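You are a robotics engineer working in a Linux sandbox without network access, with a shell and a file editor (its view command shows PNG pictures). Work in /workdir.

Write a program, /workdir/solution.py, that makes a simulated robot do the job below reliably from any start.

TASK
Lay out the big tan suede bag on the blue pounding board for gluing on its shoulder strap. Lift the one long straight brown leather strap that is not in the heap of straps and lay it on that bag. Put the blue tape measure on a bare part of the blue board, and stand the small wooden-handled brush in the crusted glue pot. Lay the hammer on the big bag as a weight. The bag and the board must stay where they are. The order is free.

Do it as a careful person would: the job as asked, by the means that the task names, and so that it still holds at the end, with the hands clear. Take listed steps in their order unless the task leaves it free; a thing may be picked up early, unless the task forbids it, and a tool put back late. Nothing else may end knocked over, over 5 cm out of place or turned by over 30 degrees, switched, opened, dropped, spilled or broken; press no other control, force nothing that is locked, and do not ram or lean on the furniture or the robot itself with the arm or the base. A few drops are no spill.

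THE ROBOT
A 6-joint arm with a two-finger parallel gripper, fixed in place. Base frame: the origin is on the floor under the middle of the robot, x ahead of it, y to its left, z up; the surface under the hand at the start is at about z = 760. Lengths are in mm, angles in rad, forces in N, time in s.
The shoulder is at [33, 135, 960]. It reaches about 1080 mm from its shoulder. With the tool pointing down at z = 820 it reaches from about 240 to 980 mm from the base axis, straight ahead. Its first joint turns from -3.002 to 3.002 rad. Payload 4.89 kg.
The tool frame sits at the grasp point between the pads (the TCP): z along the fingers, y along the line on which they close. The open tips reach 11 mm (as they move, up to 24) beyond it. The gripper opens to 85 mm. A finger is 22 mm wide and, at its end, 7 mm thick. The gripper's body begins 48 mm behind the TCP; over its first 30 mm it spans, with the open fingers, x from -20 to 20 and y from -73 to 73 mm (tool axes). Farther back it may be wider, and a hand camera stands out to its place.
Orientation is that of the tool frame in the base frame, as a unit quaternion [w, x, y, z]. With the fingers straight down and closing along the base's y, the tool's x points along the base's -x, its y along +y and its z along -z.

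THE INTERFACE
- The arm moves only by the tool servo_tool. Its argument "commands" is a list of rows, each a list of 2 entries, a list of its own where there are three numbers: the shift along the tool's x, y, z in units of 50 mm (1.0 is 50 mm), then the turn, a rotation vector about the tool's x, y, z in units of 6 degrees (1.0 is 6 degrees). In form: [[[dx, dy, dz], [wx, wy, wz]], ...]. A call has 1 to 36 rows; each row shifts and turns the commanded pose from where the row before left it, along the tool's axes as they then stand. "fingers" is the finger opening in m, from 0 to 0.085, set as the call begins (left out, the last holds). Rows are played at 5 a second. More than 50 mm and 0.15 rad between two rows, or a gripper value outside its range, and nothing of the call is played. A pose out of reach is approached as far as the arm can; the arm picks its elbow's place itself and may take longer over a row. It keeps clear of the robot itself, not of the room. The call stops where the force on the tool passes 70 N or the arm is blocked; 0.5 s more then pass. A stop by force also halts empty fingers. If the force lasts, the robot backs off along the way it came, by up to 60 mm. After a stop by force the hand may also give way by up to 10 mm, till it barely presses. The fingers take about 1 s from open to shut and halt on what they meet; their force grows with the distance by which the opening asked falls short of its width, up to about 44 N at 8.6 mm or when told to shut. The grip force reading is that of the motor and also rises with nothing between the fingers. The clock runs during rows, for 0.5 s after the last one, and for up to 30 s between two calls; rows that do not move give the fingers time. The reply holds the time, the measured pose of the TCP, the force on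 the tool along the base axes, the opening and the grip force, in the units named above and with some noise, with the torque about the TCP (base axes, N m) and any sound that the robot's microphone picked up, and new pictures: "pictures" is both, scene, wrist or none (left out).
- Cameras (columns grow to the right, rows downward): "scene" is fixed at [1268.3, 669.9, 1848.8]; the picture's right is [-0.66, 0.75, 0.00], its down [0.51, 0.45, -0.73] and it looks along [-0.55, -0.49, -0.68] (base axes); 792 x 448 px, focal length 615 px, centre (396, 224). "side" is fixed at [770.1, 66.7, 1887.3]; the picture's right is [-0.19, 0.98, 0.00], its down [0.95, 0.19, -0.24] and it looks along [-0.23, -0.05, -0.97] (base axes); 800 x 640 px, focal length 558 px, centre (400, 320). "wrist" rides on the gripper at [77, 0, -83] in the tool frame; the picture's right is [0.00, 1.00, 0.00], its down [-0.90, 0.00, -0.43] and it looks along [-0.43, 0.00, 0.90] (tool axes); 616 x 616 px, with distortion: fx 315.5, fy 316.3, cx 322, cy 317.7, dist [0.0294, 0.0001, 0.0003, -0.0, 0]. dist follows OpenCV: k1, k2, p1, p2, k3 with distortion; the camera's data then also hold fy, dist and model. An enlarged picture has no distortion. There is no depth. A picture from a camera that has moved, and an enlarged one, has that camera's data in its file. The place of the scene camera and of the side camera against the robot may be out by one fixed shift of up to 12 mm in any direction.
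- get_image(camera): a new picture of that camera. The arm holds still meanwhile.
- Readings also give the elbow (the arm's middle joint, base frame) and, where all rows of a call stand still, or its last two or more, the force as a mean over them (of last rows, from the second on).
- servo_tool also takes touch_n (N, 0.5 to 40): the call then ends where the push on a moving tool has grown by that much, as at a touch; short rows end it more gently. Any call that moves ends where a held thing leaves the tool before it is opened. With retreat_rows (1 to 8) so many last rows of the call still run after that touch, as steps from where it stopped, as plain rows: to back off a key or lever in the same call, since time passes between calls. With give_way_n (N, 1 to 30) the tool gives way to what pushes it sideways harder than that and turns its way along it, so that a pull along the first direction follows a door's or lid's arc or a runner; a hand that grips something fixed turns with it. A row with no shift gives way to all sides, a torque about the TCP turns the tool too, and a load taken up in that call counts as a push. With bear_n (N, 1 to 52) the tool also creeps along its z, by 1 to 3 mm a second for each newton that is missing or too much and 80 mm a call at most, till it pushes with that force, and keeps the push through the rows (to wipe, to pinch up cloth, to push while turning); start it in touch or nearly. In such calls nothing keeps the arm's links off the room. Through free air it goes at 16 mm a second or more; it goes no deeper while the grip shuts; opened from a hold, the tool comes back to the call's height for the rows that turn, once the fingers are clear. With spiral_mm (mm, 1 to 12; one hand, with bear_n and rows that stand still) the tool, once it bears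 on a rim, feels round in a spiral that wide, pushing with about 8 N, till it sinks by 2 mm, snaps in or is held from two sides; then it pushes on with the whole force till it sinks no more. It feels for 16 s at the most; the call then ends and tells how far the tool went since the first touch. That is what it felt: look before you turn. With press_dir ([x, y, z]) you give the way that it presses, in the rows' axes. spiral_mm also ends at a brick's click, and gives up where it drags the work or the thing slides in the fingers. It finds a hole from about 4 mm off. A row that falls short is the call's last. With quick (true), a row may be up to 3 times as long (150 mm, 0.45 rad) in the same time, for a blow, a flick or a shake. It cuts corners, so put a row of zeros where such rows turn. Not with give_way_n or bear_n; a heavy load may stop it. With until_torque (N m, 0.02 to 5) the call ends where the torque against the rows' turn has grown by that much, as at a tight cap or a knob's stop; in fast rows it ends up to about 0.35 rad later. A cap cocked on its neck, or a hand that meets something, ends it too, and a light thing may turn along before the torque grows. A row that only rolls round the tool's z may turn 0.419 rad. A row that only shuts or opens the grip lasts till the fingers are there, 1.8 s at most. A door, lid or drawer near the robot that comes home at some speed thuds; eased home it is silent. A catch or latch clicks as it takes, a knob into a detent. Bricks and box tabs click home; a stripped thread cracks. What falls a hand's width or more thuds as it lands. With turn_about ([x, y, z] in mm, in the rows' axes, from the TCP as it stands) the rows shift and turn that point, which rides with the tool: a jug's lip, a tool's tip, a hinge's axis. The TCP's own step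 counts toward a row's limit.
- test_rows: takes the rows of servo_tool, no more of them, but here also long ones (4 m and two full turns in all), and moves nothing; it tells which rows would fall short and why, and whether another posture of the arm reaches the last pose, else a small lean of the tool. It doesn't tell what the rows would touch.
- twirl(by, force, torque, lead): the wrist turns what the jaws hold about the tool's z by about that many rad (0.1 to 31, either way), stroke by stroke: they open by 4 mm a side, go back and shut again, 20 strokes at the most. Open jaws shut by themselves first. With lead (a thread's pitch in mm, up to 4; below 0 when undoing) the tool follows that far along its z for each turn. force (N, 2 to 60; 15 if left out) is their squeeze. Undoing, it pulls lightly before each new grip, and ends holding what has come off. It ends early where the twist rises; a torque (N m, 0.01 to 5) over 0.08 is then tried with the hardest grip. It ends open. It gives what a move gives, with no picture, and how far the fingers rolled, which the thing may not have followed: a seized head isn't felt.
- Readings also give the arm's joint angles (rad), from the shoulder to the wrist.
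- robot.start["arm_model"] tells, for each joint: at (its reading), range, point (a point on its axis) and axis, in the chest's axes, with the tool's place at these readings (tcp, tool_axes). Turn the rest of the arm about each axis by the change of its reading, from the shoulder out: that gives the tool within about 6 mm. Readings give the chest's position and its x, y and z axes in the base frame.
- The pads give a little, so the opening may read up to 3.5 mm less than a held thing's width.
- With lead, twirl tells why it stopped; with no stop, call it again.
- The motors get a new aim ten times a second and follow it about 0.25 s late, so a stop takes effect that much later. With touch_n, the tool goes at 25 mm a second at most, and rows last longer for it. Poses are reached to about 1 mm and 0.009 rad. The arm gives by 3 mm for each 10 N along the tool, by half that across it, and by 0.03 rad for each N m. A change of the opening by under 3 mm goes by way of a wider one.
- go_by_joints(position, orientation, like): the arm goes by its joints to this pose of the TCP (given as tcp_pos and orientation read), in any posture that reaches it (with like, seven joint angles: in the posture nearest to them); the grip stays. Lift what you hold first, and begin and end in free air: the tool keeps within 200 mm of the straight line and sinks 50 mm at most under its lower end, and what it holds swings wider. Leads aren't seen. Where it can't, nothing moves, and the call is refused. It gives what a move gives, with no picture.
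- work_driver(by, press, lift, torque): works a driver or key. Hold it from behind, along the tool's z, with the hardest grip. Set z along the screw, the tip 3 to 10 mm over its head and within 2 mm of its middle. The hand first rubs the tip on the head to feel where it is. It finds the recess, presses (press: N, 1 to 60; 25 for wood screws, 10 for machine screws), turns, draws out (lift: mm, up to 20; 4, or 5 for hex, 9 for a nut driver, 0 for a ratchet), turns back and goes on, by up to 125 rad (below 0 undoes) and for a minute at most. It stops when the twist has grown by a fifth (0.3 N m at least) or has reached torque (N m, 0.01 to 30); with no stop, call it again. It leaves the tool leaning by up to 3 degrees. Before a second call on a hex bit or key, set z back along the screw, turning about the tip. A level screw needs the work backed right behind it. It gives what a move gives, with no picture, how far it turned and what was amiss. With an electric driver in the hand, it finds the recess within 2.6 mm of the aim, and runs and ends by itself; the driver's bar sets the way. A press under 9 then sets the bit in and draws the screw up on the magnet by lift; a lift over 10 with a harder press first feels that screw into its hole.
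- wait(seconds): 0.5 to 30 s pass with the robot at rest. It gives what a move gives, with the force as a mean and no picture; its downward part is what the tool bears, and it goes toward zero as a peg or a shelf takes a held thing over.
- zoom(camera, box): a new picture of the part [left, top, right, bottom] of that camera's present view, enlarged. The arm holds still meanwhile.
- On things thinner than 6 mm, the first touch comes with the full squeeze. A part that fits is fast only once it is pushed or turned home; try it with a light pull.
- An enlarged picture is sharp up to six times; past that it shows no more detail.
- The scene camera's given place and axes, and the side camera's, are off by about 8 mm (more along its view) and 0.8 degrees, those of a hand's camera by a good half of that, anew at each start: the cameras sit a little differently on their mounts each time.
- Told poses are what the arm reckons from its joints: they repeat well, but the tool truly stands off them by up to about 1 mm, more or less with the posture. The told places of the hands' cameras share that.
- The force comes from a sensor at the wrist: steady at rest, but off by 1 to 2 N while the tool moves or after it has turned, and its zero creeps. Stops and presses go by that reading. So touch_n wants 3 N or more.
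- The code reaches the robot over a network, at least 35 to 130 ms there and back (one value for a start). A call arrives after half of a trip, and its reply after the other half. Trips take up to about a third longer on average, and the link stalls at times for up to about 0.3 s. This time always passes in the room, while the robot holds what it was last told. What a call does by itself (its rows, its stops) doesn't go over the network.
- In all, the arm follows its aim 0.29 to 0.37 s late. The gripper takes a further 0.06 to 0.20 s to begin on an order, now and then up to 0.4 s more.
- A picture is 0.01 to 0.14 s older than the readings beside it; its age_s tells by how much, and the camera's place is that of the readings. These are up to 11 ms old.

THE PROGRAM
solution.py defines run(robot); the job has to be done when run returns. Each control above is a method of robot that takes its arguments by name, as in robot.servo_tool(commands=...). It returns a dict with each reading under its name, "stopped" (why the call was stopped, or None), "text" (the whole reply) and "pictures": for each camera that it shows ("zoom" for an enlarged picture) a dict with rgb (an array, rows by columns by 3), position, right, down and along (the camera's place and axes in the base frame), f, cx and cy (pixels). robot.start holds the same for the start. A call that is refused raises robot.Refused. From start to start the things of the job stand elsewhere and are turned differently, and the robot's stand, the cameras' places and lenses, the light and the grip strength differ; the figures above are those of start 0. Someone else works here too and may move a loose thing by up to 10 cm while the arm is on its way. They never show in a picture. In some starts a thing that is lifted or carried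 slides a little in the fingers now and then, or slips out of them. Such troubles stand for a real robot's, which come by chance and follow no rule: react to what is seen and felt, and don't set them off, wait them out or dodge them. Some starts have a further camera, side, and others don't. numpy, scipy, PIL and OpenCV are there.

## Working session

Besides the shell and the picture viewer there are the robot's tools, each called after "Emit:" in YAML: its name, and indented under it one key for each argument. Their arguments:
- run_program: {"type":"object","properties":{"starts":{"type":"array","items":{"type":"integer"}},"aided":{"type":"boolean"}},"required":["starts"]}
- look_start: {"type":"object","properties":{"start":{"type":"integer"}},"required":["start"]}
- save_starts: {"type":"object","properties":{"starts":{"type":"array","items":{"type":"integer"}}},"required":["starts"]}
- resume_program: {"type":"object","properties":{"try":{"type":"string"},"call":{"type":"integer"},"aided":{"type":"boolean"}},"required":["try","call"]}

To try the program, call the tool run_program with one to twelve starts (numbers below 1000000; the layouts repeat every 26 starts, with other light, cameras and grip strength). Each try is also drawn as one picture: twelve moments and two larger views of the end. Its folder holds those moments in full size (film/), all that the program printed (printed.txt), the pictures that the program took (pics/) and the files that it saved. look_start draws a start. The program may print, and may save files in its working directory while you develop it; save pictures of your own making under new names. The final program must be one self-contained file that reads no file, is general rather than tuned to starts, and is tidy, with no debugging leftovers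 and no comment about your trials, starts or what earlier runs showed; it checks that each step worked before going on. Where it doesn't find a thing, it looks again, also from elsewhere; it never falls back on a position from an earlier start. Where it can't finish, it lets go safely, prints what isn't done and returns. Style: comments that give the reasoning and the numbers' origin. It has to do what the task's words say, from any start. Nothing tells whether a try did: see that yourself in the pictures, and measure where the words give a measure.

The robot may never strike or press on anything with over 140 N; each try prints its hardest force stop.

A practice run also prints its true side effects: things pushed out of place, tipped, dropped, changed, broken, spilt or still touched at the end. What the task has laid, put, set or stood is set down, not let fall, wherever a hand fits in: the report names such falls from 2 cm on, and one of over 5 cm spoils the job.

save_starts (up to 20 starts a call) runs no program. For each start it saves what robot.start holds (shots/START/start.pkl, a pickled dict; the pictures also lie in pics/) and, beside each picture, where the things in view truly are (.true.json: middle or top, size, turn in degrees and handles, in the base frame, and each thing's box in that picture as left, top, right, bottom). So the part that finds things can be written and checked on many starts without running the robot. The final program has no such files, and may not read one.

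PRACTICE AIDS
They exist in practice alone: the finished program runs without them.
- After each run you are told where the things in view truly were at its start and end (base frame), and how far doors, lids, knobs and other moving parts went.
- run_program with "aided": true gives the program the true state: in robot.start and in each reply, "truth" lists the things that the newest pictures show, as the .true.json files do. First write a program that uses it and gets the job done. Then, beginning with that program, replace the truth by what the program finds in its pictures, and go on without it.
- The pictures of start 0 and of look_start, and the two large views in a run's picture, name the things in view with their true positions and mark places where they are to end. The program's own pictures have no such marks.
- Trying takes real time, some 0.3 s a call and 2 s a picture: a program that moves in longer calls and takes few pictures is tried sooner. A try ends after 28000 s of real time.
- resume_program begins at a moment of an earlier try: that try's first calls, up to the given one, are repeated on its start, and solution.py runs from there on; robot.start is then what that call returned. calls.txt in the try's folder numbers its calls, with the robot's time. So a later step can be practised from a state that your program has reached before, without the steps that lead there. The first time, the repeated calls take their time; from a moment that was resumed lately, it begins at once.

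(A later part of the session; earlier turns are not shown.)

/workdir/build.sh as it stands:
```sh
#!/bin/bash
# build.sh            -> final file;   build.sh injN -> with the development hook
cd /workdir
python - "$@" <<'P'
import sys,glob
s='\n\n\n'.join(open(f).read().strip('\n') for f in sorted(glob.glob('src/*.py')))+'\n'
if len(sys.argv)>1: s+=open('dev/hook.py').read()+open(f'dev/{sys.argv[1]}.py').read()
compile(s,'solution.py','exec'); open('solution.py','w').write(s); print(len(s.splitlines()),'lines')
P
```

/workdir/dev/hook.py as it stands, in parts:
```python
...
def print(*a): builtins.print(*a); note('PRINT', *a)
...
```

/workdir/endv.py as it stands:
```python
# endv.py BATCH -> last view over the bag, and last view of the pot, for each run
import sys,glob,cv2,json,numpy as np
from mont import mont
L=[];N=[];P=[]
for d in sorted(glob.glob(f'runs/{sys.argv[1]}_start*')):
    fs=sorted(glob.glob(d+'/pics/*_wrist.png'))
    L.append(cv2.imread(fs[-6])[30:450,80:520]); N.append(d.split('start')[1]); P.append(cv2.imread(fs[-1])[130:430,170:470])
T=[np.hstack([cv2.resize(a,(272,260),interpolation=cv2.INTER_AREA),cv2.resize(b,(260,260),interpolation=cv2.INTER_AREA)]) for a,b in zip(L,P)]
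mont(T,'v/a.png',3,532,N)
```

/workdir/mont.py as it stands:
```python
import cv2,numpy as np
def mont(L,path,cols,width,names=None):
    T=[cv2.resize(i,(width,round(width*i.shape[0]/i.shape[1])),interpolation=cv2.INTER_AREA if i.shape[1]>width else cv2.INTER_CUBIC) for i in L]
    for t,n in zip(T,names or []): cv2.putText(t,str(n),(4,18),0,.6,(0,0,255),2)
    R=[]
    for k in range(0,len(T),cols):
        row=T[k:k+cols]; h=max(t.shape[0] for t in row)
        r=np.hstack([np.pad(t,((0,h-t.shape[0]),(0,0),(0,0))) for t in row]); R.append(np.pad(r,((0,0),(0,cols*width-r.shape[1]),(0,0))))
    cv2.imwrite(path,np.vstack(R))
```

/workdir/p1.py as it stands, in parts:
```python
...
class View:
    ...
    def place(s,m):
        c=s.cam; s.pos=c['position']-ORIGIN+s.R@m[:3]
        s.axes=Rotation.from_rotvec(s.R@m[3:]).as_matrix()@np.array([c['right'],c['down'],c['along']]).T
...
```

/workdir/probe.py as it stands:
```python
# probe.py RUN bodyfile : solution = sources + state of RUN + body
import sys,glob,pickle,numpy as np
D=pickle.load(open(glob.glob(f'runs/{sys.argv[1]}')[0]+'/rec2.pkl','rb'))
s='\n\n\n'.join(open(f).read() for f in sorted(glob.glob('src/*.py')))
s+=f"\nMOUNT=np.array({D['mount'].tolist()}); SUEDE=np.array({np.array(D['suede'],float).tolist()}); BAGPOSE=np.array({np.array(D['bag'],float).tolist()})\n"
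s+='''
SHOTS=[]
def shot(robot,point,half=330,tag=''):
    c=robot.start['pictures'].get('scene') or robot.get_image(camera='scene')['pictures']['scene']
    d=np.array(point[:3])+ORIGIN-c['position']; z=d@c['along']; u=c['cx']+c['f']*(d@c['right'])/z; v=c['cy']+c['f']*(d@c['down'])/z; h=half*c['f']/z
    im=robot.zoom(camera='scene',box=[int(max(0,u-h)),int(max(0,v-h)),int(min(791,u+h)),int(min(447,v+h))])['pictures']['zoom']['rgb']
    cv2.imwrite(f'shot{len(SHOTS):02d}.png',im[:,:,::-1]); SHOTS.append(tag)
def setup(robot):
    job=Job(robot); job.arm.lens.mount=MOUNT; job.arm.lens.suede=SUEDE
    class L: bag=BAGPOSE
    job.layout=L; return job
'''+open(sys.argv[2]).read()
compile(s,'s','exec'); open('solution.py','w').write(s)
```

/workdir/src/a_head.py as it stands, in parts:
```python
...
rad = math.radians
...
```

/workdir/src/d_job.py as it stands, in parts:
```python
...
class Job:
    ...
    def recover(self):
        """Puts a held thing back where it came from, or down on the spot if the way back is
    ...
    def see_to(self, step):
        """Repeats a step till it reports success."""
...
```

```bash
cd /workdir && ls dev; ls runs/036_start52004; sed -n 88,100p runs/036_start52004/calls.txt | cut -c1-220; cat src/c_arm.py
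```

```text
base.py
base2.py
e1.py
e2.py
e3.py
e4.py
e5.py
e6.py
e7.py
e8.py
hook.py
inj0.py
inj1.py
inj2.py
p_back.py
p_curl.py
p_drape.py
p_film.py
p_free.py
p_rep.py
calls.txt
film
film.png
log.txt
pics
printed.txt
rec2.pkl
solution.py
88 161.4 s servo_tool
89 162.5 s servo_tool
90 162.6 s get_image
91 166.1 s servo_tool
92 166.9 s servo_tool
93 168.1 s servo_tool
94 170.0 s servo_tool
95 171.7 s servo_tool
96 173.8 s servo_tool
97 174.9 s servo_tool
98 175.8 s servo_tool
99 181.5 s servo_tool
100 183.0 s servo_tool
# ---------------------------------------------------------------- moving

TRAVEL = 220  # TCP height at which the finger tips pass over the brush standing in the pot (186)
NEAREST = 280  # the wrist can't come nearer than this to the arm's axis (arm model)
STILL = [[0, 0, 0], [0, 0, 0]]  # a servo row that doesn't move


class Mishap(Exception):
    """A step didn't go as planned; the message tells how."""


class Slip(Mishap):
    """The held thing has left the fingers."""


def tool_axes(yaw, pitch):
    """The fingers point down at pitch 0. yaw is the heading of the side away from the camera,
    and pitch swings the fingers towards that side."""
    return Rotation.from_euler('ZY', [yaw, -pitch]).as_matrix() @ np.diag([-1, 1, -1])


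def lean(point):
    """How the whole hand must lean to reach a point that is too near the arm's axis for the
    wrist, which is 240 mm behind the TCP."""
    angle = math.asin(np.clip(NEAREST - distance(point), 0, 140) / 240)
    return Rotation.from_rotvec((*angle * ahead(bearing(point) + math.pi / 2), 0)).as_matrix()


def tip_reach(opening):
    """How far the finger tips stand beyond the TCP: they swing out as they shut."""
    return np.interp(opening, (0, 30, 45, 60, 85), (24, 23.3, 21.5, 18.7, 11))


def within_reach(point, z):
    """The nearest place to a point that the downward hand reaches at height z (arm model)."""
    farthest = np.interp(z, (110, 220, 300, 440, 590), (895, 865, 835, 750, 610))
    return np.append(ahead(bearing(point)) * np.clip(distance(point), 200, farthest), z)


class Arm:
    def __init__(self, robot):
        self.robot, self.lens = robot, Lens()
        self.taken_from = None  # the grip pose at which the thing in the hand was picked up
        self.read(robot.start)

    def read(self, reply):
        self.place = np.array(reply['tcp_pos']) - ORIGIN
        self.axes = Rotation.from_quat(np.roll(reply['orientation'], -1)).as_matrix()
        self.opening = reply['gripper_width']
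        first_joint, upright = reply['joint angles'][0], lean(self.place).T @ self.axes
        self.yaw = first_joint + wrap(math.atan2(-upright[0, 1], upright[1, 1]) - first_joint)
        self.pitch = math.atan2(upright[:2, 2] @ ahead(self.yaw), -upright[2, 2])

    def play(self, rows, **options):
        """Runs servo rows. Returns whether they ended at a touch that was asked for."""
        for first in range(0, len(rows), 36):
            try:
                reply = self.robot.servo_tool(commands=rows[first:first + 36], **options)
            except self.robot.Refused as refusal:
                raise Mishap(f'a move was refused: {refusal}') from refusal
            self.read(reply)
            stopped = reply['stopped'] or ''
            if self.taken_from is not None and (self.opening < 0.6 or 'left the tool' in stopped):
                self.taken_from = None
                raise Slip('it slipped out of the fingers')
            if 'as much as was asked' in stopped:
                return True
            if stopped:
                raise Mishap(stopped)
        return False

    def move(self, place, yaw=None, pitch=None, step=45, swing=False, **options):
        """Goes to a place in rows of at most step mm: straight, or swinging about the arm's axis."""
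        place = np.array(place[:3], float)
        # The wrist rolls 175 degrees either way from the first joint, which lags the tool's
        # bearing because the shoulder stands 135 mm to its side.
        first_joint = bearing(place) - math.asin(min(1, 135 / distance(place)))
        yaw = self.yaw if yaw is None else first_joint + np.clip(wrap(yaw - first_joint), -3, 3)
        ends = np.array([(*self.place, self.yaw, self.pitch),
                         (*place, yaw, self.pitch if pitch is None else pitch)])
        length = np.linalg.norm(place - self.place)
        if swing:
            ends[:, :2] = [(distance(end), bearing(end)) for end in ends]
            length = np.linalg.norm((ends[1] - ends[0])[:3] * (1, ends[:, 0].max(), 1))
        if min(distance(place), distance(self.place)) < NEAREST and distance(place, self.place) > 15:
            step = min(step, 15)  # the lean's change counts towards a row's 0.15 rad
        turn = np.linalg.norm(ends[1, 3:] - ends[0, 3:])
        count = max(1, math.ceil(length / step), math.ceil(turn / min(0.14, step / 250)))
        rows, last, axes = [], self.place, self.axes
        for way in np.linspace(*ends, count + 1)[1:]:
            point = np.append(way[0] * ahead(way[1]), way[2]) if swing else way[:3]
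            turned = lean(point) @ tool_axes(*way[3:])
            rows.append([((point - last) @ axes / 50).tolist(),
                         (Rotation.from_matrix(axes.T @ turned).as_rotvec() / rad(6)).tolist()])
            last, axes = point, turned
        touched = self.play(rows, **options)
        if not touched and np.linalg.norm(self.place - place) > 25:  # no stop is told for this
            raise Mishap("the arm didn't reach its goal")
        return touched

    def to_height(self, z, **options):
        return self.move((*self.place[:2], z), **options)

    def feel_down(self, z, force=4, step=4):
        """Sinks slowly towards height z. Returns whether it met something on the way. The arm
        stops 0.3 s late and gives 3 mm for 10 N, so 4 mm rows press with 20 N at the most."""
        return self.to_height(z, step=step, touch_n=force)

    def travel(self, place, yaw, pitch=0.0, **options):
        """Rises over everything on the bench, if need be, and swings to a place up there."""
        if self.place[2] < TRAVEL - 10:
            self.move(within_reach(self.place, TRAVEL), pitch=0.0, step=30)
        self.move(place, yaw, pitch, swing=True, **options)

    def rest(self, rows=2, **options):
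        self.play([STILL] * rows, **options)

    def set_fingers(self, opening):
        self.rest(3, fingers=opening / 1000)

    def let_go(self, gap=16):
        """Opens just enough to come off the thing without nudging it."""
        self.taken_from = None
        self.set_fingers(min(85, self.opening + gap))

    def look(self):
        self.rest()  # a picture is up to 0.14 s older than its readings, so stand still first
        picture = self.robot.get_image(camera='wrist')['pictures']['wrist']
        return View(picture, self.place, self.axes, self.opening, self.lens)

    def look_down_on(self, point, yaw=None, **options):
        """Looks from nearly straight above, where a thing's height hardly shifts its picture.
        The camera is 77 mm behind the TCP; 15 mm more put the point mid-picture."""
        yaw = bearing(point) if yaw is None else yaw
        self.travel(within_reach(point[:2] + 62 * ahead(yaw), TRAVEL + point[2]), yaw, **options)
        return self.look()
```

```bash
cd /workdir && cat > dev/p_rec.py <<'E'
def run(robot):
    job=setup(robot); arm=job.arm
    print('start', arm.place.round(), np.degrees([arm.yaw,arm.pitch]).round(), arm.opening)
    shot(robot, arm.place, 250)
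    arm.taken_from=np.array((294,-207,24.5,rad(90)))
    job.recover()
    print('after', arm.place.round(), np.degrees([arm.yaw,arm.pitch]).round(), arm.opening)
    shot(robot, arm.place*(1,1,0), 250)
    job.see_to(job.bag)
    print('brush', job.see_to(job.brush))
E
python probe.py 036_start52004 dev/p_rec.py; cat runs/036_start52004/printed.txt | cut -c1-200 | tail -20
```

```text
brush: the brush didn't come down on the pot's floor
All done.
```

Emit:
resume_program:
  try: "036_start52004"
  call: 94

```text
start 52004: the program ran to its end; ended at 314 s after 79 calls; force stops 0; side effects: none; picture: runs/043_start52004/film.png
truly, at the start (base frame, mm): long shoulder strap middle [400.0, -151.0, 761.0], its own corners [[379.0, 169.0, 761.0], [395.0, -471.0, 761.0], [421.0, -470.0, 761.0], [405.0, 169.0, 761.0]], 100% lying open; suede shoulder bag middle [754.0, 212.0, 788.0]; tape measure middle [520.0, -255.0, 793.0], turned -141.0 degrees; pounding board top [825.0, 135.0, 770.0], turned -87.0 degrees; glue brush middle [354.0, -182.0, 763.0], turned 90.0 degrees; crusted glue pot middle [488.0, -628.0, 801.0], turned -78.0 degrees; cobbler's hammer middle [685.0, -408.0, 774.0], turned -90.0 degrees; blue pounding board middle [825.0, 135.0, 765.0], turned -87.0 degrees
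truly, at the end (base frame, mm): long shoulder strap middle [400.0, -151.0, 761.0], its own corners [[379.0, 169.0, 761.0], [395.0, -471.0, 761.0], [421.0, -470.0, 761.0], [405.0, 169.0, 761.0]], 100% lying open; suede shoulder bag middle [754.0, 212.0, 786.0]; tape measure middle [659.0, -72.0, 803.0], turned 179.0 degrees; pounding board top [825.0, 135.0, 770.0], turned -87.0 degrees; glue brush middle [531.0, -606.0, 868.0], turned 29.0 degrees; crusted glue pot middle [506.0, -620.0, 801.0], turned -77.0 degrees; cobbler's hammer middle [847.0, 46.0, 793.0], turned -57.0 degrees
start [ 423. -633.  188.] [-151.  -85.] 12.9
after [ 294. -210.  220.] [90. -0.] 28.9
brush True
```

```bash
cd /workdir && ./build.sh && cmp solution.py fallback_042.py && echo same; python - <<'E'
import glob,random
used={int(p.split('start')[-1]) for p in glob.glob('runs/*_start*')}
random.seed(77)
def pick(l):
    while True:
        s=random.randrange(1000,38000)*26+l
        if s not in used and s<1000000: return s
print([pick(l) for l in (1,2,3,4,8,10,11,13,14,15,16,19)])
print([pick(l) for l in (21,23,22,0,5,7,9,12,17,20,24,25)])
E
```

```text
999 lines
same
[456613, 581310, 362209, 435764, 355064, 222050, 524093, 837473, 976626, 431225, 273874, 973199]
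[879029, 30157, 503018, 74308, 873111, 320223, 351841, 890434, 688081, 337604, 590848, 573793]
```

Emit:
run_program:
  starts: [456613,581310,362209,435764,355064,222050,524093,837473,976626,431225,273874,973199]

```text
start 456613: the program ran to its end; ended at 418 s after 248 calls; force stops 0; side effects: none; picture: runs/044_start456613/film.png
truly, at the start (base frame, mm): long shoulder strap middle [400.0, -51.0, 761.0], its own corners [[379.0, 269.0, 761.0], [395.0, -371.0, 761.0], [421.0, -370.0, 761.0], [405.0, 269.0, 761.0]], 100% lying open; suede shoulder bag middle [754.0, 312.0, 788.0]; tape measure middle [294.0, 113.0, 793.0], turned 58.0 degrees; pounding board top [825.0, 235.0, 770.0], turned -87.0 degrees; glue brush middle [527.0, -167.0, 763.0], turned 124.0 degrees; crusted glue pot middle [476.0, -441.0, 801.0], turned 34.0 degrees; cobbler's hammer middle [685.0, -308.0, 774.0], turned -90.0 degrees
truly, at the end (base frame, mm): long shoulder strap middle [788.0, 354.0, 796.0], its own corners [[1024.0, 560.0, 761.0], [535.0, 171.0, 847.0], [548.0, 150.0, 839.0], [1041.0, 541.0, 761.0]], 100% lying open; suede shoulder bag middle [754.0, 312.0, 786.0]; tape measure middle [655.0, 25.0, 803.0], turned 0.0 degrees; pounding board top [825.0, 235.0, 770.0], turned -87.0 degrees; glue brush middle [501.0, -406.0, 868.0], turned -127.0 degrees; crusted glue pot middle [481.0, -432.0, 801.0], turned 32.0 degrees; cobbler's hammer middle [846.0, 148.0, 793.0], turned -57.0 degrees
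hammer: it slipped out of the fingers
hammer: it slipped out of the fingers
All done.

start 581310: the program ran to its end; ended at 416 s after 255 calls; force stops 0; side effects: none; picture: runs/044_start581310/film.png
truly, at the start (base frame, mm): long shoulder strap middle [400.0, -51.0, 761.0], its own corners [[379.0, 269.0, 761.0], [395.0, -371.0, 761.0], [421.0, -370.0, 761.0], [405.0, 269.0, 761.0]], 100% lying open; suede shoulder bag middle [754.0, 312.0, 788.0]; tape measure middle [500.0, 30.0, 793.0], turned -90.0 degrees; pounding board top [825.0, 235.0, 770.0], turned -87.0 degrees; glue brush middle [510.0, -113.0, 763.0], turned -90.0 degrees; crusted glue pot middle [550.0, -300.0, 801.0], turned -90.0 degrees; cobbler's hammer middle [685.0, -308.0, 774.0], turned -90.0 degrees
truly, at the end (base frame, mm): long shoulder strap middle [800.0, 314.0, 793.0], its own corners [[1058.0, 499.0, 781.0], [537.0, 142.0, 837.0], [550.0, 121.0, 830.0], [1072.0, 478.0, 776.0]], 100% lying open; suede shoulder bag middle [754.0, 312.0, 786.0]; tape measure middle [663.0, 21.0, 803.0], turned 178.0 degrees; pounding board top [825.0, 235.0, 770.0], turned -87.0 degrees; glue brush middle [565.0, -262.0, 868.0], turned -112.0 degrees; crusted glue pot middle [552.0, -293.0, 801.0], turned -91.0 degrees; cobbler's hammer middle [843.0, 147.0, 793.0], turned -55.0 degrees; leather offcut middle [829.0, -281.0, 761.0], its own corners [[868.0, -245.0, 761.0], [779.0, -298.0, 761.0], [790.0, -317.0, 761.0], [879.0, -264.0, 761.0]], 100% lying open
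strap: the fingers shut to 0 mm, not to about 5 mm
All done.

start 362209: the program ran to its end; ended at 444 s after 272 calls; force stops 0; side effects: none; picture: runs/044_start362209/film.png
truly, at the start (base frame, mm): long shoulder strap middle [400.0, -51.0, 761.0], its own corners [[379.0, 269.0, 761.0], [395.0, -371.0, 761.0], [421.0, -370.0, 761.0], [405.0, 269.0, 761.0]], 100% lying open; suede shoulder bag middle [754.0, 312.0, 788.0]; tape measure middle [516.0, -143.0, 793.0], turned 91.0 degrees; pounding board top [825.0, 235.0, 770.0], turned -87.0 degrees; glue brush middle [310.0, -195.0, 763.0], turned -100.0 degrees; crusted glue pot middle [405.0, -466.0, 801.0], turned 100.0 degrees; cobbler's hammer middle [685.0, -308.0, 774.0], turned -90.0 degrees; front D-ring middle [819.0, 353.0, 786.0], turned 74.0 degrees; blue pounding board middle [825.0, 235.0, 765.0], turned -87.0 degrees
truly, at the end (base frame, mm): long shoulder strap middle [803.0, 311.0, 792.0], its own corners [[1058.0, 502.0, 781.0], [544.0, 132.0, 833.0], [558.0, 112.0, 827.0], [1072.0, 480.0, 777.0]], 100% lying open; suede shoulder bag middle [754.0, 313.0, 786.0]; tape measure middle [653.0, 23.0, 803.0], turned 179.0 degrees; pounding board top [825.0, 235.0, 770.0], turned -87.0 degrees; glue brush middle [432.0, -437.0, 868.0], turned -133.0 degrees; crusted glue pot middle [409.0, -461.0, 801.0], turned 101.0 degrees; cobbler's hammer middle [845.0, 148.0, 793.0], turned -55.0 degrees
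hammer: it slipped out of the fingers
hammer: it slipped out of the fingers
hammer: it slipped out of the fingers
All done.

start 435764: the program ran to its end; ended at 385 s after 228 calls; force stops 0; side effects: none; picture: runs/044_start435764/film.png
truly, at the start (base frame, mm): long shoulder strap middle [400.0, -151.0, 761.0], its own corners [[379.0, 169.0, 761.0], [395.0, -471.0, 761.0], [421.0, -470.0, 761.0], [405.0, 169.0, 761.0]], 100% lying open; suede shoulder bag middle [754.0, 212.0, 788.0]; tape measure middle [520.0, -255.0, 793.0], turned -141.0 degrees; pounding board top [825.0, 135.0, 770.0], turned -87.0 degrees; glue brush middle [354.0, -182.0, 763.0], turned 90.0 degrees; crusted glue pot middle [488.0, -628.0, 801.0], turned -78.0 degrees; cobbler's hammer middle [685.0, -408.0, 774.0], turned -90.0 degrees
truly, at the end (base frame, mm): long shoulder strap middle [803.0, 216.0, 792.0], its own corners [[1060.0, 402.0, 779.0], [541.0, 41.0, 837.0], [555.0, 20.0, 830.0], [1074.0, 380.0, 775.0]], 100% lying open; suede shoulder bag middle [754.0, 213.0, 786.0]; tape measure middle [662.0, -75.0, 803.0], turned 179.0 degrees; pounding board top [825.0, 135.0, 770.0], turned -87.0 degrees; glue brush middle [527.0, -607.0, 868.0], turned -151.0 degrees; crusted glue pot middle [498.0, -623.0, 801.0], turned -79.0 degrees; cobbler's hammer middle [848.0, 48.0, 793.0], turned -56.0 degrees
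hammer: it slipped out of the fingers
All done.

start 355064: the program ran to its end; ended at 334 s after 208 calls; force stops 0; side effects: none; picture: runs/044_start355064/film.png
truly, at the start (base frame, mm): long shoulder strap middle [350.0, 49.0, 761.0], its own corners [[329.0, 369.0, 761.0], [345.0, -271.0, 761.0], [371.0, -270.0, 761.0], [355.0, 369.0, 761.0]], 100% lying open; suede shoulder bag middle [704.0, 412.0, 788.0]; tape measure middle [460.0, 27.0, 793.0], turned 112.0 degrees; pounding board top [775.0, 335.0, 770.0], turned -87.0 degrees; glue brush middle [466.0, -76.0, 763.0], turned 27.0 degrees; crusted glue pot middle [500.0, -200.0, 801.0], turned -90.0 degrees; cobbler's hammer middle [635.0, -208.0, 774.0], turned -90.0 degrees; leather offcut middle [779.0, -181.0, 761.0], its own corners [[818.0, -145.0, 761.0], [729.0, -198.0, 761.0], [740.0, -217.0, 761.0], [829.0, -163.0, 761.0]], 100% lying open; green rubber mat middle [835.0, -300.0, 761.0], its own corners [[993.0, -255.0, 761.0], [683.0, -241.0, 761.0], [678.0, -346.0, 761.0], [988.0, -360.0, 761.0]], 100% lying open; leather offcut middle [871.0, -184.0, 762.0], its own corners [[892.0, -153.0, 761.0], [836.0, -198.0, 761.0], [850.0, -215.0, 763.0], [905.0, -170.0, 763.0]], 100% lying open; leather offcut middle [862.0, -245.0, 763.0], its own corners [[893.0, -222.0, 761.0], [823.0, -247.0, 763.0], [831.0, -268.0, 764.0], [900.0, -243.0, 761.0]], 100% lying open
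truly, at the end (base frame, mm): long shoulder strap middle [754.0, 412.0, 791.0], its own corners [[1006.0, 607.0, 780.0], [496.0, 233.0, 833.0], [511.0, 212.0, 827.0], [1021.0, 586.0, 777.0]], 100% lying open; suede shoulder bag middle [704.0, 413.0, 786.0]; tape measure middle [609.0, 123.0, 803.0], turned 179.0 degrees; pounding board top [775.0, 335.0, 770.0], turned -87.0 degrees; glue brush middle [509.0, -161.0, 868.0], turned -104.0 degrees; crusted glue pot middle [501.0, -194.0, 801.0], turned -91.0 degrees; cobbler's hammer middle [793.0, 249.0, 793.0], turned -55.0 degrees; leather offcut middle [779.0, -181.0, 761.0], its own corners [[818.0, -145.0, 761.0], [729.0, -198.0, 761.0], [740.0, -217.0, 761.0], [829.0, -163.0, 761.0]], 100% lying open; small suede bag with D-rings middle [864.0, -393.0, 803.0]
All done.

start 222050: the program ran to its end; ended at 357 s after 208 calls; force stops 0; side effects: none; picture: runs/044_start222050/film.png
truly, at the start (base frame, mm): long shoulder strap middle [400.0, 48.0, 761.0], its own corners [[379.0, 367.0, 761.0], [396.0, -272.0, 761.0], [422.0, -272.0, 761.0], [405.0, 368.0, 761.0]], 100% lying open; suede shoulder bag middle [754.0, 412.0, 788.0]; tape measure middle [448.0, 84.0, 793.0], turned -102.0 degrees; pounding board top [825.0, 335.0, 770.0], turned -87.0 degrees; glue brush middle [533.0, -15.0, 763.0], turned 164.0 degrees; crusted glue pot middle [478.0, -309.0, 801.0], turned 51.0 degrees; cobbler's hammer middle [685.0, -208.0, 774.0], turned -90.0 degrees
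truly, at the end (base frame, mm): long shoulder strap middle [805.0, 411.0, 791.0], its own corners [[1051.0, 612.0, 781.0], [549.0, 227.0, 831.0], [564.0, 206.0, 825.0], [1067.0, 591.0, 779.0]], 100% lying open; suede shoulder bag middle [754.0, 413.0, 786.0]; tape measure middle [661.0, 127.0, 803.0], turned 179.0 degrees; pounding board top [825.0, 335.0, 770.0], turned -87.0 degrees; glue brush middle [495.0, -271.0, 868.0], turned -115.0 degrees; crusted glue pot middle [480.0, -302.0, 801.0], turned 51.0 degrees; cobbler's hammer middle [845.0, 250.0, 793.0], turned -55.0 degrees
All done.

start 524093: the program ran to its end; ended at 343 s after 208 calls; force stops 0; side effects: none; picture: runs/044_start524093/film.png
truly, at the start (base frame, mm): long shoulder strap middle [400.0, -51.0, 761.0], its own corners [[379.0, 269.0, 761.0], [395.0, -371.0, 761.0], [421.0, -370.0, 761.0], [405.0, 269.0, 761.0]], 100% lying open; suede shoulder bag middle [754.0, 312.0, 788.0]; tape measure middle [311.0, -69.0, 793.0], turned -23.0 degrees; pounding board top [825.0, 235.0, 770.0], turned -87.0 degrees; glue brush middle [503.0, -164.0, 763.0], turned 93.0 degrees; crusted glue pot middle [500.0, -507.0, 801.0], turned -177.0 degrees; cobbler's hammer middle [685.0, -308.0, 774.0], turned -90.0 degrees; front D-ring middle [819.0, 353.0, 786.0], turned 74.0 degrees; blue pounding board middle [825.0, 235.0, 765.0], turned -87.0 degrees
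truly, at the end (base frame, mm): long shoulder strap middle [806.0, 309.0, 791.0], its own corners [[1049.0, 513.0, 781.0], [553.0, 120.0, 827.0], [568.0, 100.0, 822.0], [1065.0, 492.0, 779.0]], 100% lying open; suede shoulder bag middle [754.0, 312.0, 786.0]; tape measure middle [656.0, 25.0, 803.0], turned -1.0 degrees; pounding board top [825.0, 235.0, 770.0], turned -87.0 degrees; glue brush middle [529.0, -477.0, 868.0], turned -136.0 degrees; crusted glue pot middle [504.0, -501.0, 801.0], turned -177.0 degrees; cobbler's hammer middle [845.0, 148.0, 793.0], turned -55.0 degrees
All done.

start 837473: the program ran to its end; ended at 346 s after 210 calls; force stops 0; side effects: none; picture: runs/044_start837473/film.png
truly, at the start (base frame, mm): long shoulder strap middle [401.0, -51.0, 762.0], its own corners [[379.0, 268.0, 761.0], [398.0, -371.0, 761.0], [424.0, -370.0, 761.0], [405.0, 269.0, 761.0]], 100% lying open; suede shoulder bag middle [754.0, 312.0, 788.0]; tape measure middle [342.0, -70.0, 793.0], turned -179.0 degrees; pounding board top [825.0, 235.0, 770.0], turned -87.0 degrees; glue brush middle [478.0, -153.0, 763.0], turned 42.0 degrees; crusted glue pot middle [489.0, -473.0, 801.0], turned 160.0 degrees; cobbler's hammer middle [685.0, -308.0, 774.0], turned -90.0 degrees
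truly, at the end (base frame, mm): long shoulder strap middle [807.0, 305.0, 790.0], its own corners [[1049.0, 511.0, 781.0], [556.0, 113.0, 823.0], [572.0, 93.0, 817.0], [1065.0, 490.0, 780.0]], 100% lying open; suede shoulder bag middle [754.0, 312.0, 786.0]; tape measure middle [661.0, 23.0, 803.0], turned 179.0 degrees; pounding board top [825.0, 235.0, 770.0], turned -87.0 degrees; glue brush middle [516.0, -441.0, 868.0], turned -131.0 degrees; crusted glue pot middle [494.0, -467.0, 801.0], turned 161.0 degrees; cobbler's hammer middle [843.0, 148.0, 793.0], turned -55.0 degrees
All done.

start 976626: the program ran to its end; ended at 434 s after 261 calls; force stops 0; side effects: none; picture: runs/044_start976626/film.png
truly, at the start (base frame, mm): long shoulder strap middle [248.0, 318.0, 761.0], its own corners [[7.0, 529.0, 761.0], [470.0, 87.0, 761.0], [488.0, 106.0, 761.0], [25.0, 548.0, 761.0]], 100% lying open; suede shoulder bag middle [241.0, 825.0, 788.0]; tape measure middle [111.0, 539.0, 793.0], turned -90.0 degrees; pounding board top [346.0, 820.0, 770.0], turned -42.0 degrees; glue brush middle [519.0, 189.0, 763.0], turned 42.0 degrees; crusted glue pot middle [656.0, 72.0, 801.0], turned 141.0 degrees; cobbler's hammer middle [631.0, 338.0, 774.0], turned -45.0 degrees
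truly, at the end (base frame, mm): long shoulder strap middle [265.0, 848.0, 795.0], its own corners [[303.0, 1163.0, 784.0], [203.0, 539.0, 835.0], [228.0, 534.0, 828.0], [328.0, 1159.0, 782.0]], 100% lying open; suede shoulder bag middle [241.0, 825.0, 786.0]; tape measure middle [376.0, 557.0, 803.0], turned -137.0 degrees; pounding board top [346.0, 820.0, 770.0], turned -42.0 degrees; glue brush middle [643.0, 114.0, 868.0], turned -73.0 degrees; crusted glue pot middle [653.0, 82.0, 801.0], turned 142.0 degrees; cobbler's hammer middle [419.0, 774.0, 793.0], turned -11.0 degrees
strap: the arm didn't reach its goal
All done.

start 431225: the program ran to its end; ended at 340 s after 208 calls; force stops 0; side effects: none; picture: runs/044_start431225/film.png
truly, at the start (base frame, mm): long shoulder strap middle [400.0, -51.0, 761.0], its own corners [[379.0, 269.0, 761.0], [395.0, -371.0, 761.0], [421.0, -370.0, 761.0], [405.0, 269.0, 761.0]], 100% lying open; suede shoulder bag middle [754.0, 312.0, 788.0]; tape measure middle [459.0, 233.0, 793.0], turned -160.0 degrees; pounding board top [825.0, 235.0, 770.0], turned -87.0 degrees; glue brush middle [302.0, -139.0, 763.0], turned 117.0 degrees; crusted glue pot middle [550.0, -300.0, 801.0], turned -90.0 degrees; cobbler's hammer middle [685.0, -308.0, 774.0], turned -90.0 degrees
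truly, at the end (base frame, mm): long shoulder strap middle [800.0, 316.0, 793.0], its own corners [[1053.0, 508.0, 781.0], [538.0, 142.0, 837.0], [552.0, 121.0, 830.0], [1068.0, 487.0, 779.0]], 100% lying open; suede shoulder bag middle [754.0, 312.0, 786.0]; tape measure middle [659.0, 23.0, 803.0], turned 179.0 degrees; pounding board top [825.0, 235.0, 770.0], turned -87.0 degrees; glue brush middle [563.0, -263.0, 868.0], turned 69.0 degrees; crusted glue pot middle [554.0, -287.0, 801.0], turned -93.0 degrees; cobbler's hammer middle [847.0, 147.0, 793.0], turned -56.0 degrees; leather offcut middle [829.0, -281.0, 761.0], its own corners [[868.0, -245.0, 761.0], [779.0, -298.0, 761.0], [790.0, -317.0, 761.0], [879.0, -264.0, 761.0]], 100% lying open
All done.

start 273874: the program ran to its end; ended at 449 s after 262 calls; force stops 1, the hardest at 70 N; side effects: none; picture: runs/044_start273874/film.png
truly, at the start (base frame, mm): long shoulder strap middle [350.0, -101.0, 761.0], its own corners [[329.0, 219.0, 761.0], [345.0, -421.0, 761.0], [371.0, -420.0, 761.0], [355.0, 219.0, 761.0]], 100% lying open; suede shoulder bag middle [704.0, 262.0, 788.0]; tape measure middle [450.0, -20.0, 793.0], turned -90.0 degrees; pounding board top [775.0, 185.0, 770.0], turned -87.0 degrees; glue brush middle [460.0, -163.0, 763.0], turned -90.0 degrees; crusted glue pot middle [500.0, -350.0, 801.0], turned -90.0 degrees; cobbler's hammer middle [635.0, -358.0, 774.0], turned -90.0 degrees
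truly, at the end (base frame, mm): long shoulder strap middle [750.0, 260.0, 791.0], its own corners [[981.0, 477.0, 782.0], [506.0, 60.0, 822.0], [523.0, 40.0, 817.0], [998.0, 458.0, 781.0]], 100% lying open; suede shoulder bag middle [699.0, 266.0, 786.0]; tape measure middle [607.0, -23.0, 803.0], turned -1.0 degrees; pounding board top [775.0, 185.0, 770.0], turned -87.0 degrees; glue brush middle [518.0, -316.0, 868.0], turned -118.0 degrees; crusted glue pot middle [502.0, -346.0, 801.0], turned -90.0 degrees; cobbler's hammer middle [795.0, 103.0, 793.0], turned -53.0 degrees; leather offcut middle [779.0, -331.0, 761.0], its own corners [[818.0, -295.0, 761.0], [729.0, -348.0, 761.0], [740.0, -367.0, 761.0], [829.0, -313.0, 761.0]], 100% lying open
strap: stopped in row 1: the force on the tool passed its limit at 70 N (the readings are from after the stop); the commanded pose is now the measured one
All done.

start 973199: the program ran to its end; ended at 349 s after 208 calls; force stops 0; side effects: none; picture: runs/044_start973199/film.png
truly, at the start (base frame, mm): long shoulder strap middle [400.0, -251.0, 761.0], its own corners [[379.0, 69.0, 761.0], [395.0, -571.0, 761.0], [421.0, -570.0, 761.0], [405.0, 69.0, 761.0]], 100% lying open; suede shoulder bag middle [754.0, 112.0, 788.0]; tape measure middle [445.0, 40.0, 793.0], turned 107.0 degrees; pounding board top [825.0, 35.0, 770.0], turned -87.0 degrees; glue brush middle [290.0, -231.0, 763.0], turned 84.0 degrees; crusted glue pot middle [488.0, -687.0, 801.0], turned 120.0 degrees; cobbler's hammer middle [685.0, -508.0, 774.0], turned -90.0 degrees; blue pounding board middle [825.0, 35.0, 765.0], turned -87.0 degrees; front D-ring middle [819.0, 153.0, 786.0], turned 74.0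 degrees
truly, at the end (base frame, mm): long shoulder strap middle [801.0, 111.0, 792.0], its own corners [[1053.0, 305.0, 782.0], [542.0, -68.0, 833.0], [556.0, -89.0, 827.0], [1067.0, 284.0, 779.0]], 100% lying open; suede shoulder bag middle [754.0, 112.0, 786.0]; tape measure middle [657.0, -172.0, 803.0], turned 180.0 degrees; pounding board top [825.0, 35.0, 770.0], turned -87.0 degrees; glue brush middle [528.0, -672.0, 868.0], turned -160.0 degrees; crusted glue pot middle [496.0, -683.0, 801.0], turned 118.0 degrees; cobbler's hammer middle [842.0, -53.0, 794.0], turned -55.0 degrees
All done.
```

```bash
cd /workdir && python endv.py 044; cat pv.py; cat sh.py; ls runs/044_start273874 runs/044_start273874/pics | head -80; head -3 runs/044_start273874/calls.txt
```

```text
# pv.py cols width RUN:nnn,nnn  -> montage of a run's wrist pictures
import sys,glob,cv2
from mont import mont
L=[];N=[]
for a in sys.argv[3:]:
    run,idx=a.split(':'); d=sorted(glob.glob(f'runs/*{run}'))[-1]
    fs=sorted(glob.glob(d+'/pics/*_wrist.png'))
    for i in idx.split(','):
        L.append(cv2.imread(fs[int(i)])); N.append(f'{run[-3:]}:{i}')
mont(L,'v/a.png',int(sys.argv[1]),int(sys.argv[2]),N)
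import sys,glob,cv2
from mont import mont
F=sorted(glob.glob(f'runs/{sys.argv[1]}/shot*.png'))
mont([cv2.imread(f) for f in F],'v/a.png',int(sys.argv[2]),int(sys.argv[3]),[f[-6:-4] for f in F])
runs/044_start273874:
calls.txt
film
film.png
pics
printed.txt
solution.py

runs/044_start273874/pics:
000_scene.json
000_scene.png
000_side.json
000_side.png
000_wrist.json
000_wrist.png
003_wrist.json
003_wrist.png
007_wrist.json
007_wrist.png
010_wrist.json
010_wrist.png
014_wrist.json
014_wrist.png
017_wrist.json
017_wrist.png
021_wrist.json
021_wrist.png
024_wrist.json
024_wrist.png
028_wrist.json
028_wrist.png
032_wrist.json
032_wrist.png
036_wrist.json
036_wrist.png
041_wrist.json
041_wrist.png
061_wrist.json
061_wrist.png
065_wrist.json
065_wrist.png
070_wrist.json
070_wrist.png
088_wrist.json
088_wrist.png
091_wrist.json
091_wrist.png
095_wrist.json
095_wrist.png
100_wrist.json
100_wrist.png
112_wrist.json
112_wrist.png
128_wrist.json
128_wrist.png
131_wrist.json
131_wrist.png
134_wrist.json
134_wrist.png
138_wrist.json
138_wrist.png
141_wrist.json
141_wrist.png
144_wrist.json
144_wrist.png
148_wrist.json
148_wrist.png
151_wrist.json
151_wrist.png
154_wrist.json
154_wrist.png
157_wrist.json
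157_wrist.png
161_wrist.json
161_wrist.png
164_wrist.json
164_wrist.png
167_wrist.json
167_wrist.png
171_wrist.json
1 2.1 s servo_tool
2 3.2 s servo_tool
3 3.4 s get_image
```

View /workdir/v/a.png

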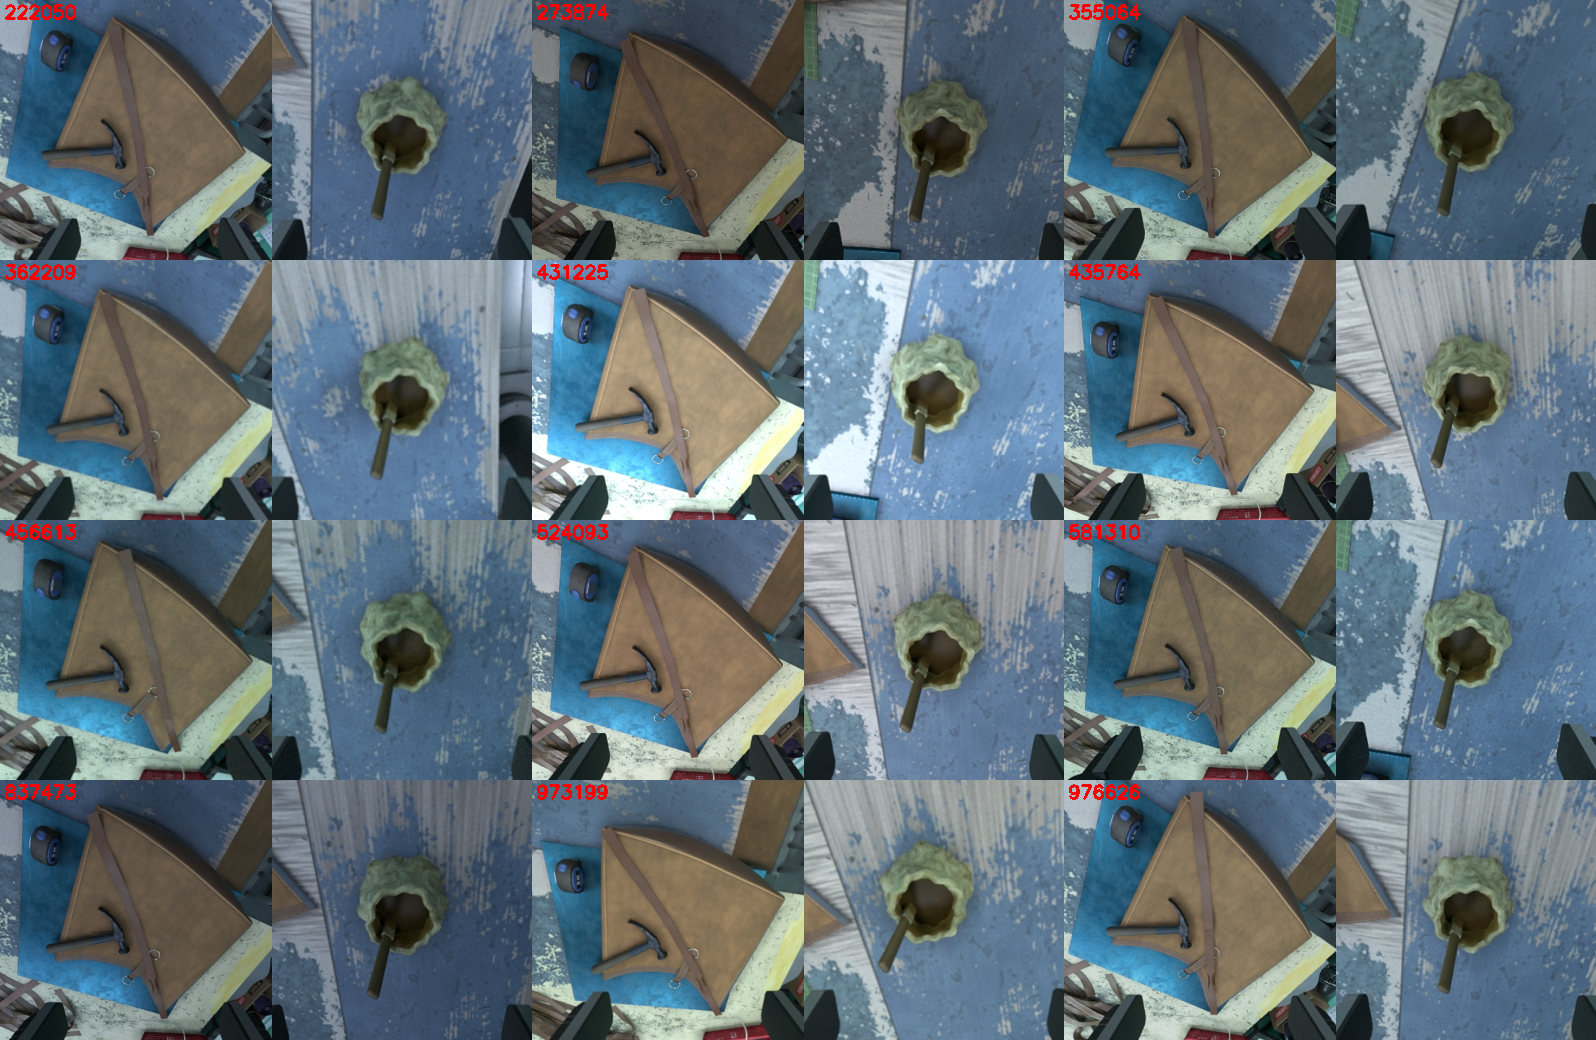

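```bash
cd /workdir && for r in 273874 976626 581310; do echo == $r; awk 'NR>=165 && NR<=215' runs/044_start$r/calls.txt | awk '{printf "%s:%s%s ", $1,$2,($4=="get_image"?"P":"")}'; echo; done; cat runs/044_start273874/pics/171_wrist.json; ls runs/044_start273874/film; cat src/a_head.py | sed -n 1,60p
```

```text
== 273874
165:286.6P 166:289.4 167:290.5 168:290.6P 169:292.6 170:293.7 171:293.8P 172:295.8 173:296.9 174:297.1P 175:298.6 176:299.8 177:299.9P 178:302.5 179:303.6 180:303.7P 181:307.1 182:308.2 183:308.4P 184:310.9 185:312.1 186:312.2P 187:314.7 188:315.9 189:316.0P 190:321.3 191:322.5 192:323.6 193:323.8P 194:324.8 195:332.7 196:334.7 197:335.6 198:336.5 199:338.2 200:344.3 201:352.2 202:353.7 203:358.4 204:360.3 205:362.3 206:364.4 207:366.7 208:369.8 209:372.1 210:373.5 211:375.9 212:377.8 213:379.1 214:381.0 215:385.7 
== 976626
165:287.2P 166:289.4 167:290.5 168:290.6P 169:293.4 170:294.5 171:294.6P 172:296.6 173:297.7 174:297.8P 175:300.2 176:302.2 177:302.3P 178:304.9 179:306.0 180:306.1P 181:308.7 182:309.8 183:309.9P 184:312.7 185:313.8 186:313.9P 187:316.4 188:317.5 189:317.6P 190:321.3 191:322.4 192:323.5 193:323.6P 194:324.6 195:332.6 196:334.5 197:335.4 198:336.3 199:338.4 200:340.3 201:345.0 202:348.4 203:350.3 204:352.0 205:354.1 206:356.5 207:359.6 208:361.9 209:363.2 210:365.4 211:367.6 212:368.9 213:370.6 214:373.7 215:374.8 
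== 581310
165:268.2P 166:270.1 167:271.2 168:271.3P 169:273.0 170:274.1 171:274.2P 172:277.5 173:278.6 174:278.7P 175:281.4 176:283.3 177:283.4P 178:286.1 179:287.2 180:287.3P 181:289.7 182:290.7 183:290.8P 184:296.1 185:297.2 186:298.2 187:298.3P 188:299.3 189:307.2 190:309.1 191:309.9 192:310.8 193:312.9 194:319.0 195:323.6 196:327.1 197:329.0 198:330.9 199:332.9 200:335.2 201:338.3 202:340.7 203:342.0 204:344.2 205:346.1 206:347.5 207:349.2 208:353.9 209:354.9 210:355.0P 211:357.0 212:358.0 213:358.1P 214:360.3 215:361.4 
{"position": [504.9, 175.9, 1305.8], "right": [-0.3712, 0.9286, -0.0042], "down": [0.7984, 0.3214, 0.5091], "along": [0.474, 0.1856, -0.8607], "f": 315.5, "cx": 322.0, "cy": 317.7, "fy": 316.3, "dist": [0.0294, 0.0001, 0.0003, -0.0, 0], "model": "radial", "age_s": 0.076}00_0s.png
01_24s.png
02_44s.png
03_71s.png
04_95s.png
05_126s.png
06_150s.png
07_191s.png
08_247s.png
09_308s.png
10_364s.png
11_449s.png
"""Lays out a suede bag for gluing: hammer and strap on the bag, tape measure on
the bare board, brush in the glue pot.

Everything is found with the wrist camera, by fitting coloured models of the
things to its pictures. Lengths are in mm and angles in rad. The work frame has
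the base's axes and its origin where the arm's first axis meets the plane of
the bench, so z is a height above the bench. A thing's pose is (x, y, z, yaw),
with z the height of what it lies on.
"""
import itertools
import math
from contextlib import suppress

import cv2
import numpy as np
from scipy.optimize import least_squares
from scipy.spatial.transform import Rotation

rad = math.radians

# In the base frame: the first joint's axis (arm model) and the bench top (task sheet).
ORIGIN = np.array([60.0, 0.0, 760.0])


def wrap(angle):
    return (angle + math.pi) % (2 * math.pi) - math.pi


def ahead(yaw):
    return np.array([math.cos(yaw), math.sin(yaw)])


def bearing(vector):
    return math.atan2(vector[1], vector[0])


def distance(a, b=(0, 0)):
    """Level distance between two points, or of one from the arm's axis."""
    return math.hypot(a[0] - b[0], a[1] - b[1])


def placed(poses, points):
    """Points (x, y, z) of a thing's own frame, with the thing at one pose or at many."""
    poses, points = np.asarray(poses, np.float32)[..., None, :], np.asarray(points, np.float32)
    cos, sin = np.cos(poses[..., 3]), np.sin(poses[..., 3])
    x = poses[..., 0] + cos * points[:, 0] - sin * points[:, 1]
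    y = poses[..., 1] + sin * points[:, 0] + cos * points[:, 1]
    return np.stack([x, y, poses[..., 2] + points[:, 2]], -1)


def shifted(pose, x=0.0, y=0.0, z=0.0, turn=0.0):
    """A pose moved along its own axes and then turned."""
    return np.append(placed(pose, [(x, y, z)])[0], pose[3] + turn).astype(float)


def grid(*axes):
    """All combinations of the values given for each axis, one to a row."""
    return np.stack(np.meshgrid(*axes, indexing='ij'), -1).reshape(-1, len(axes))
```

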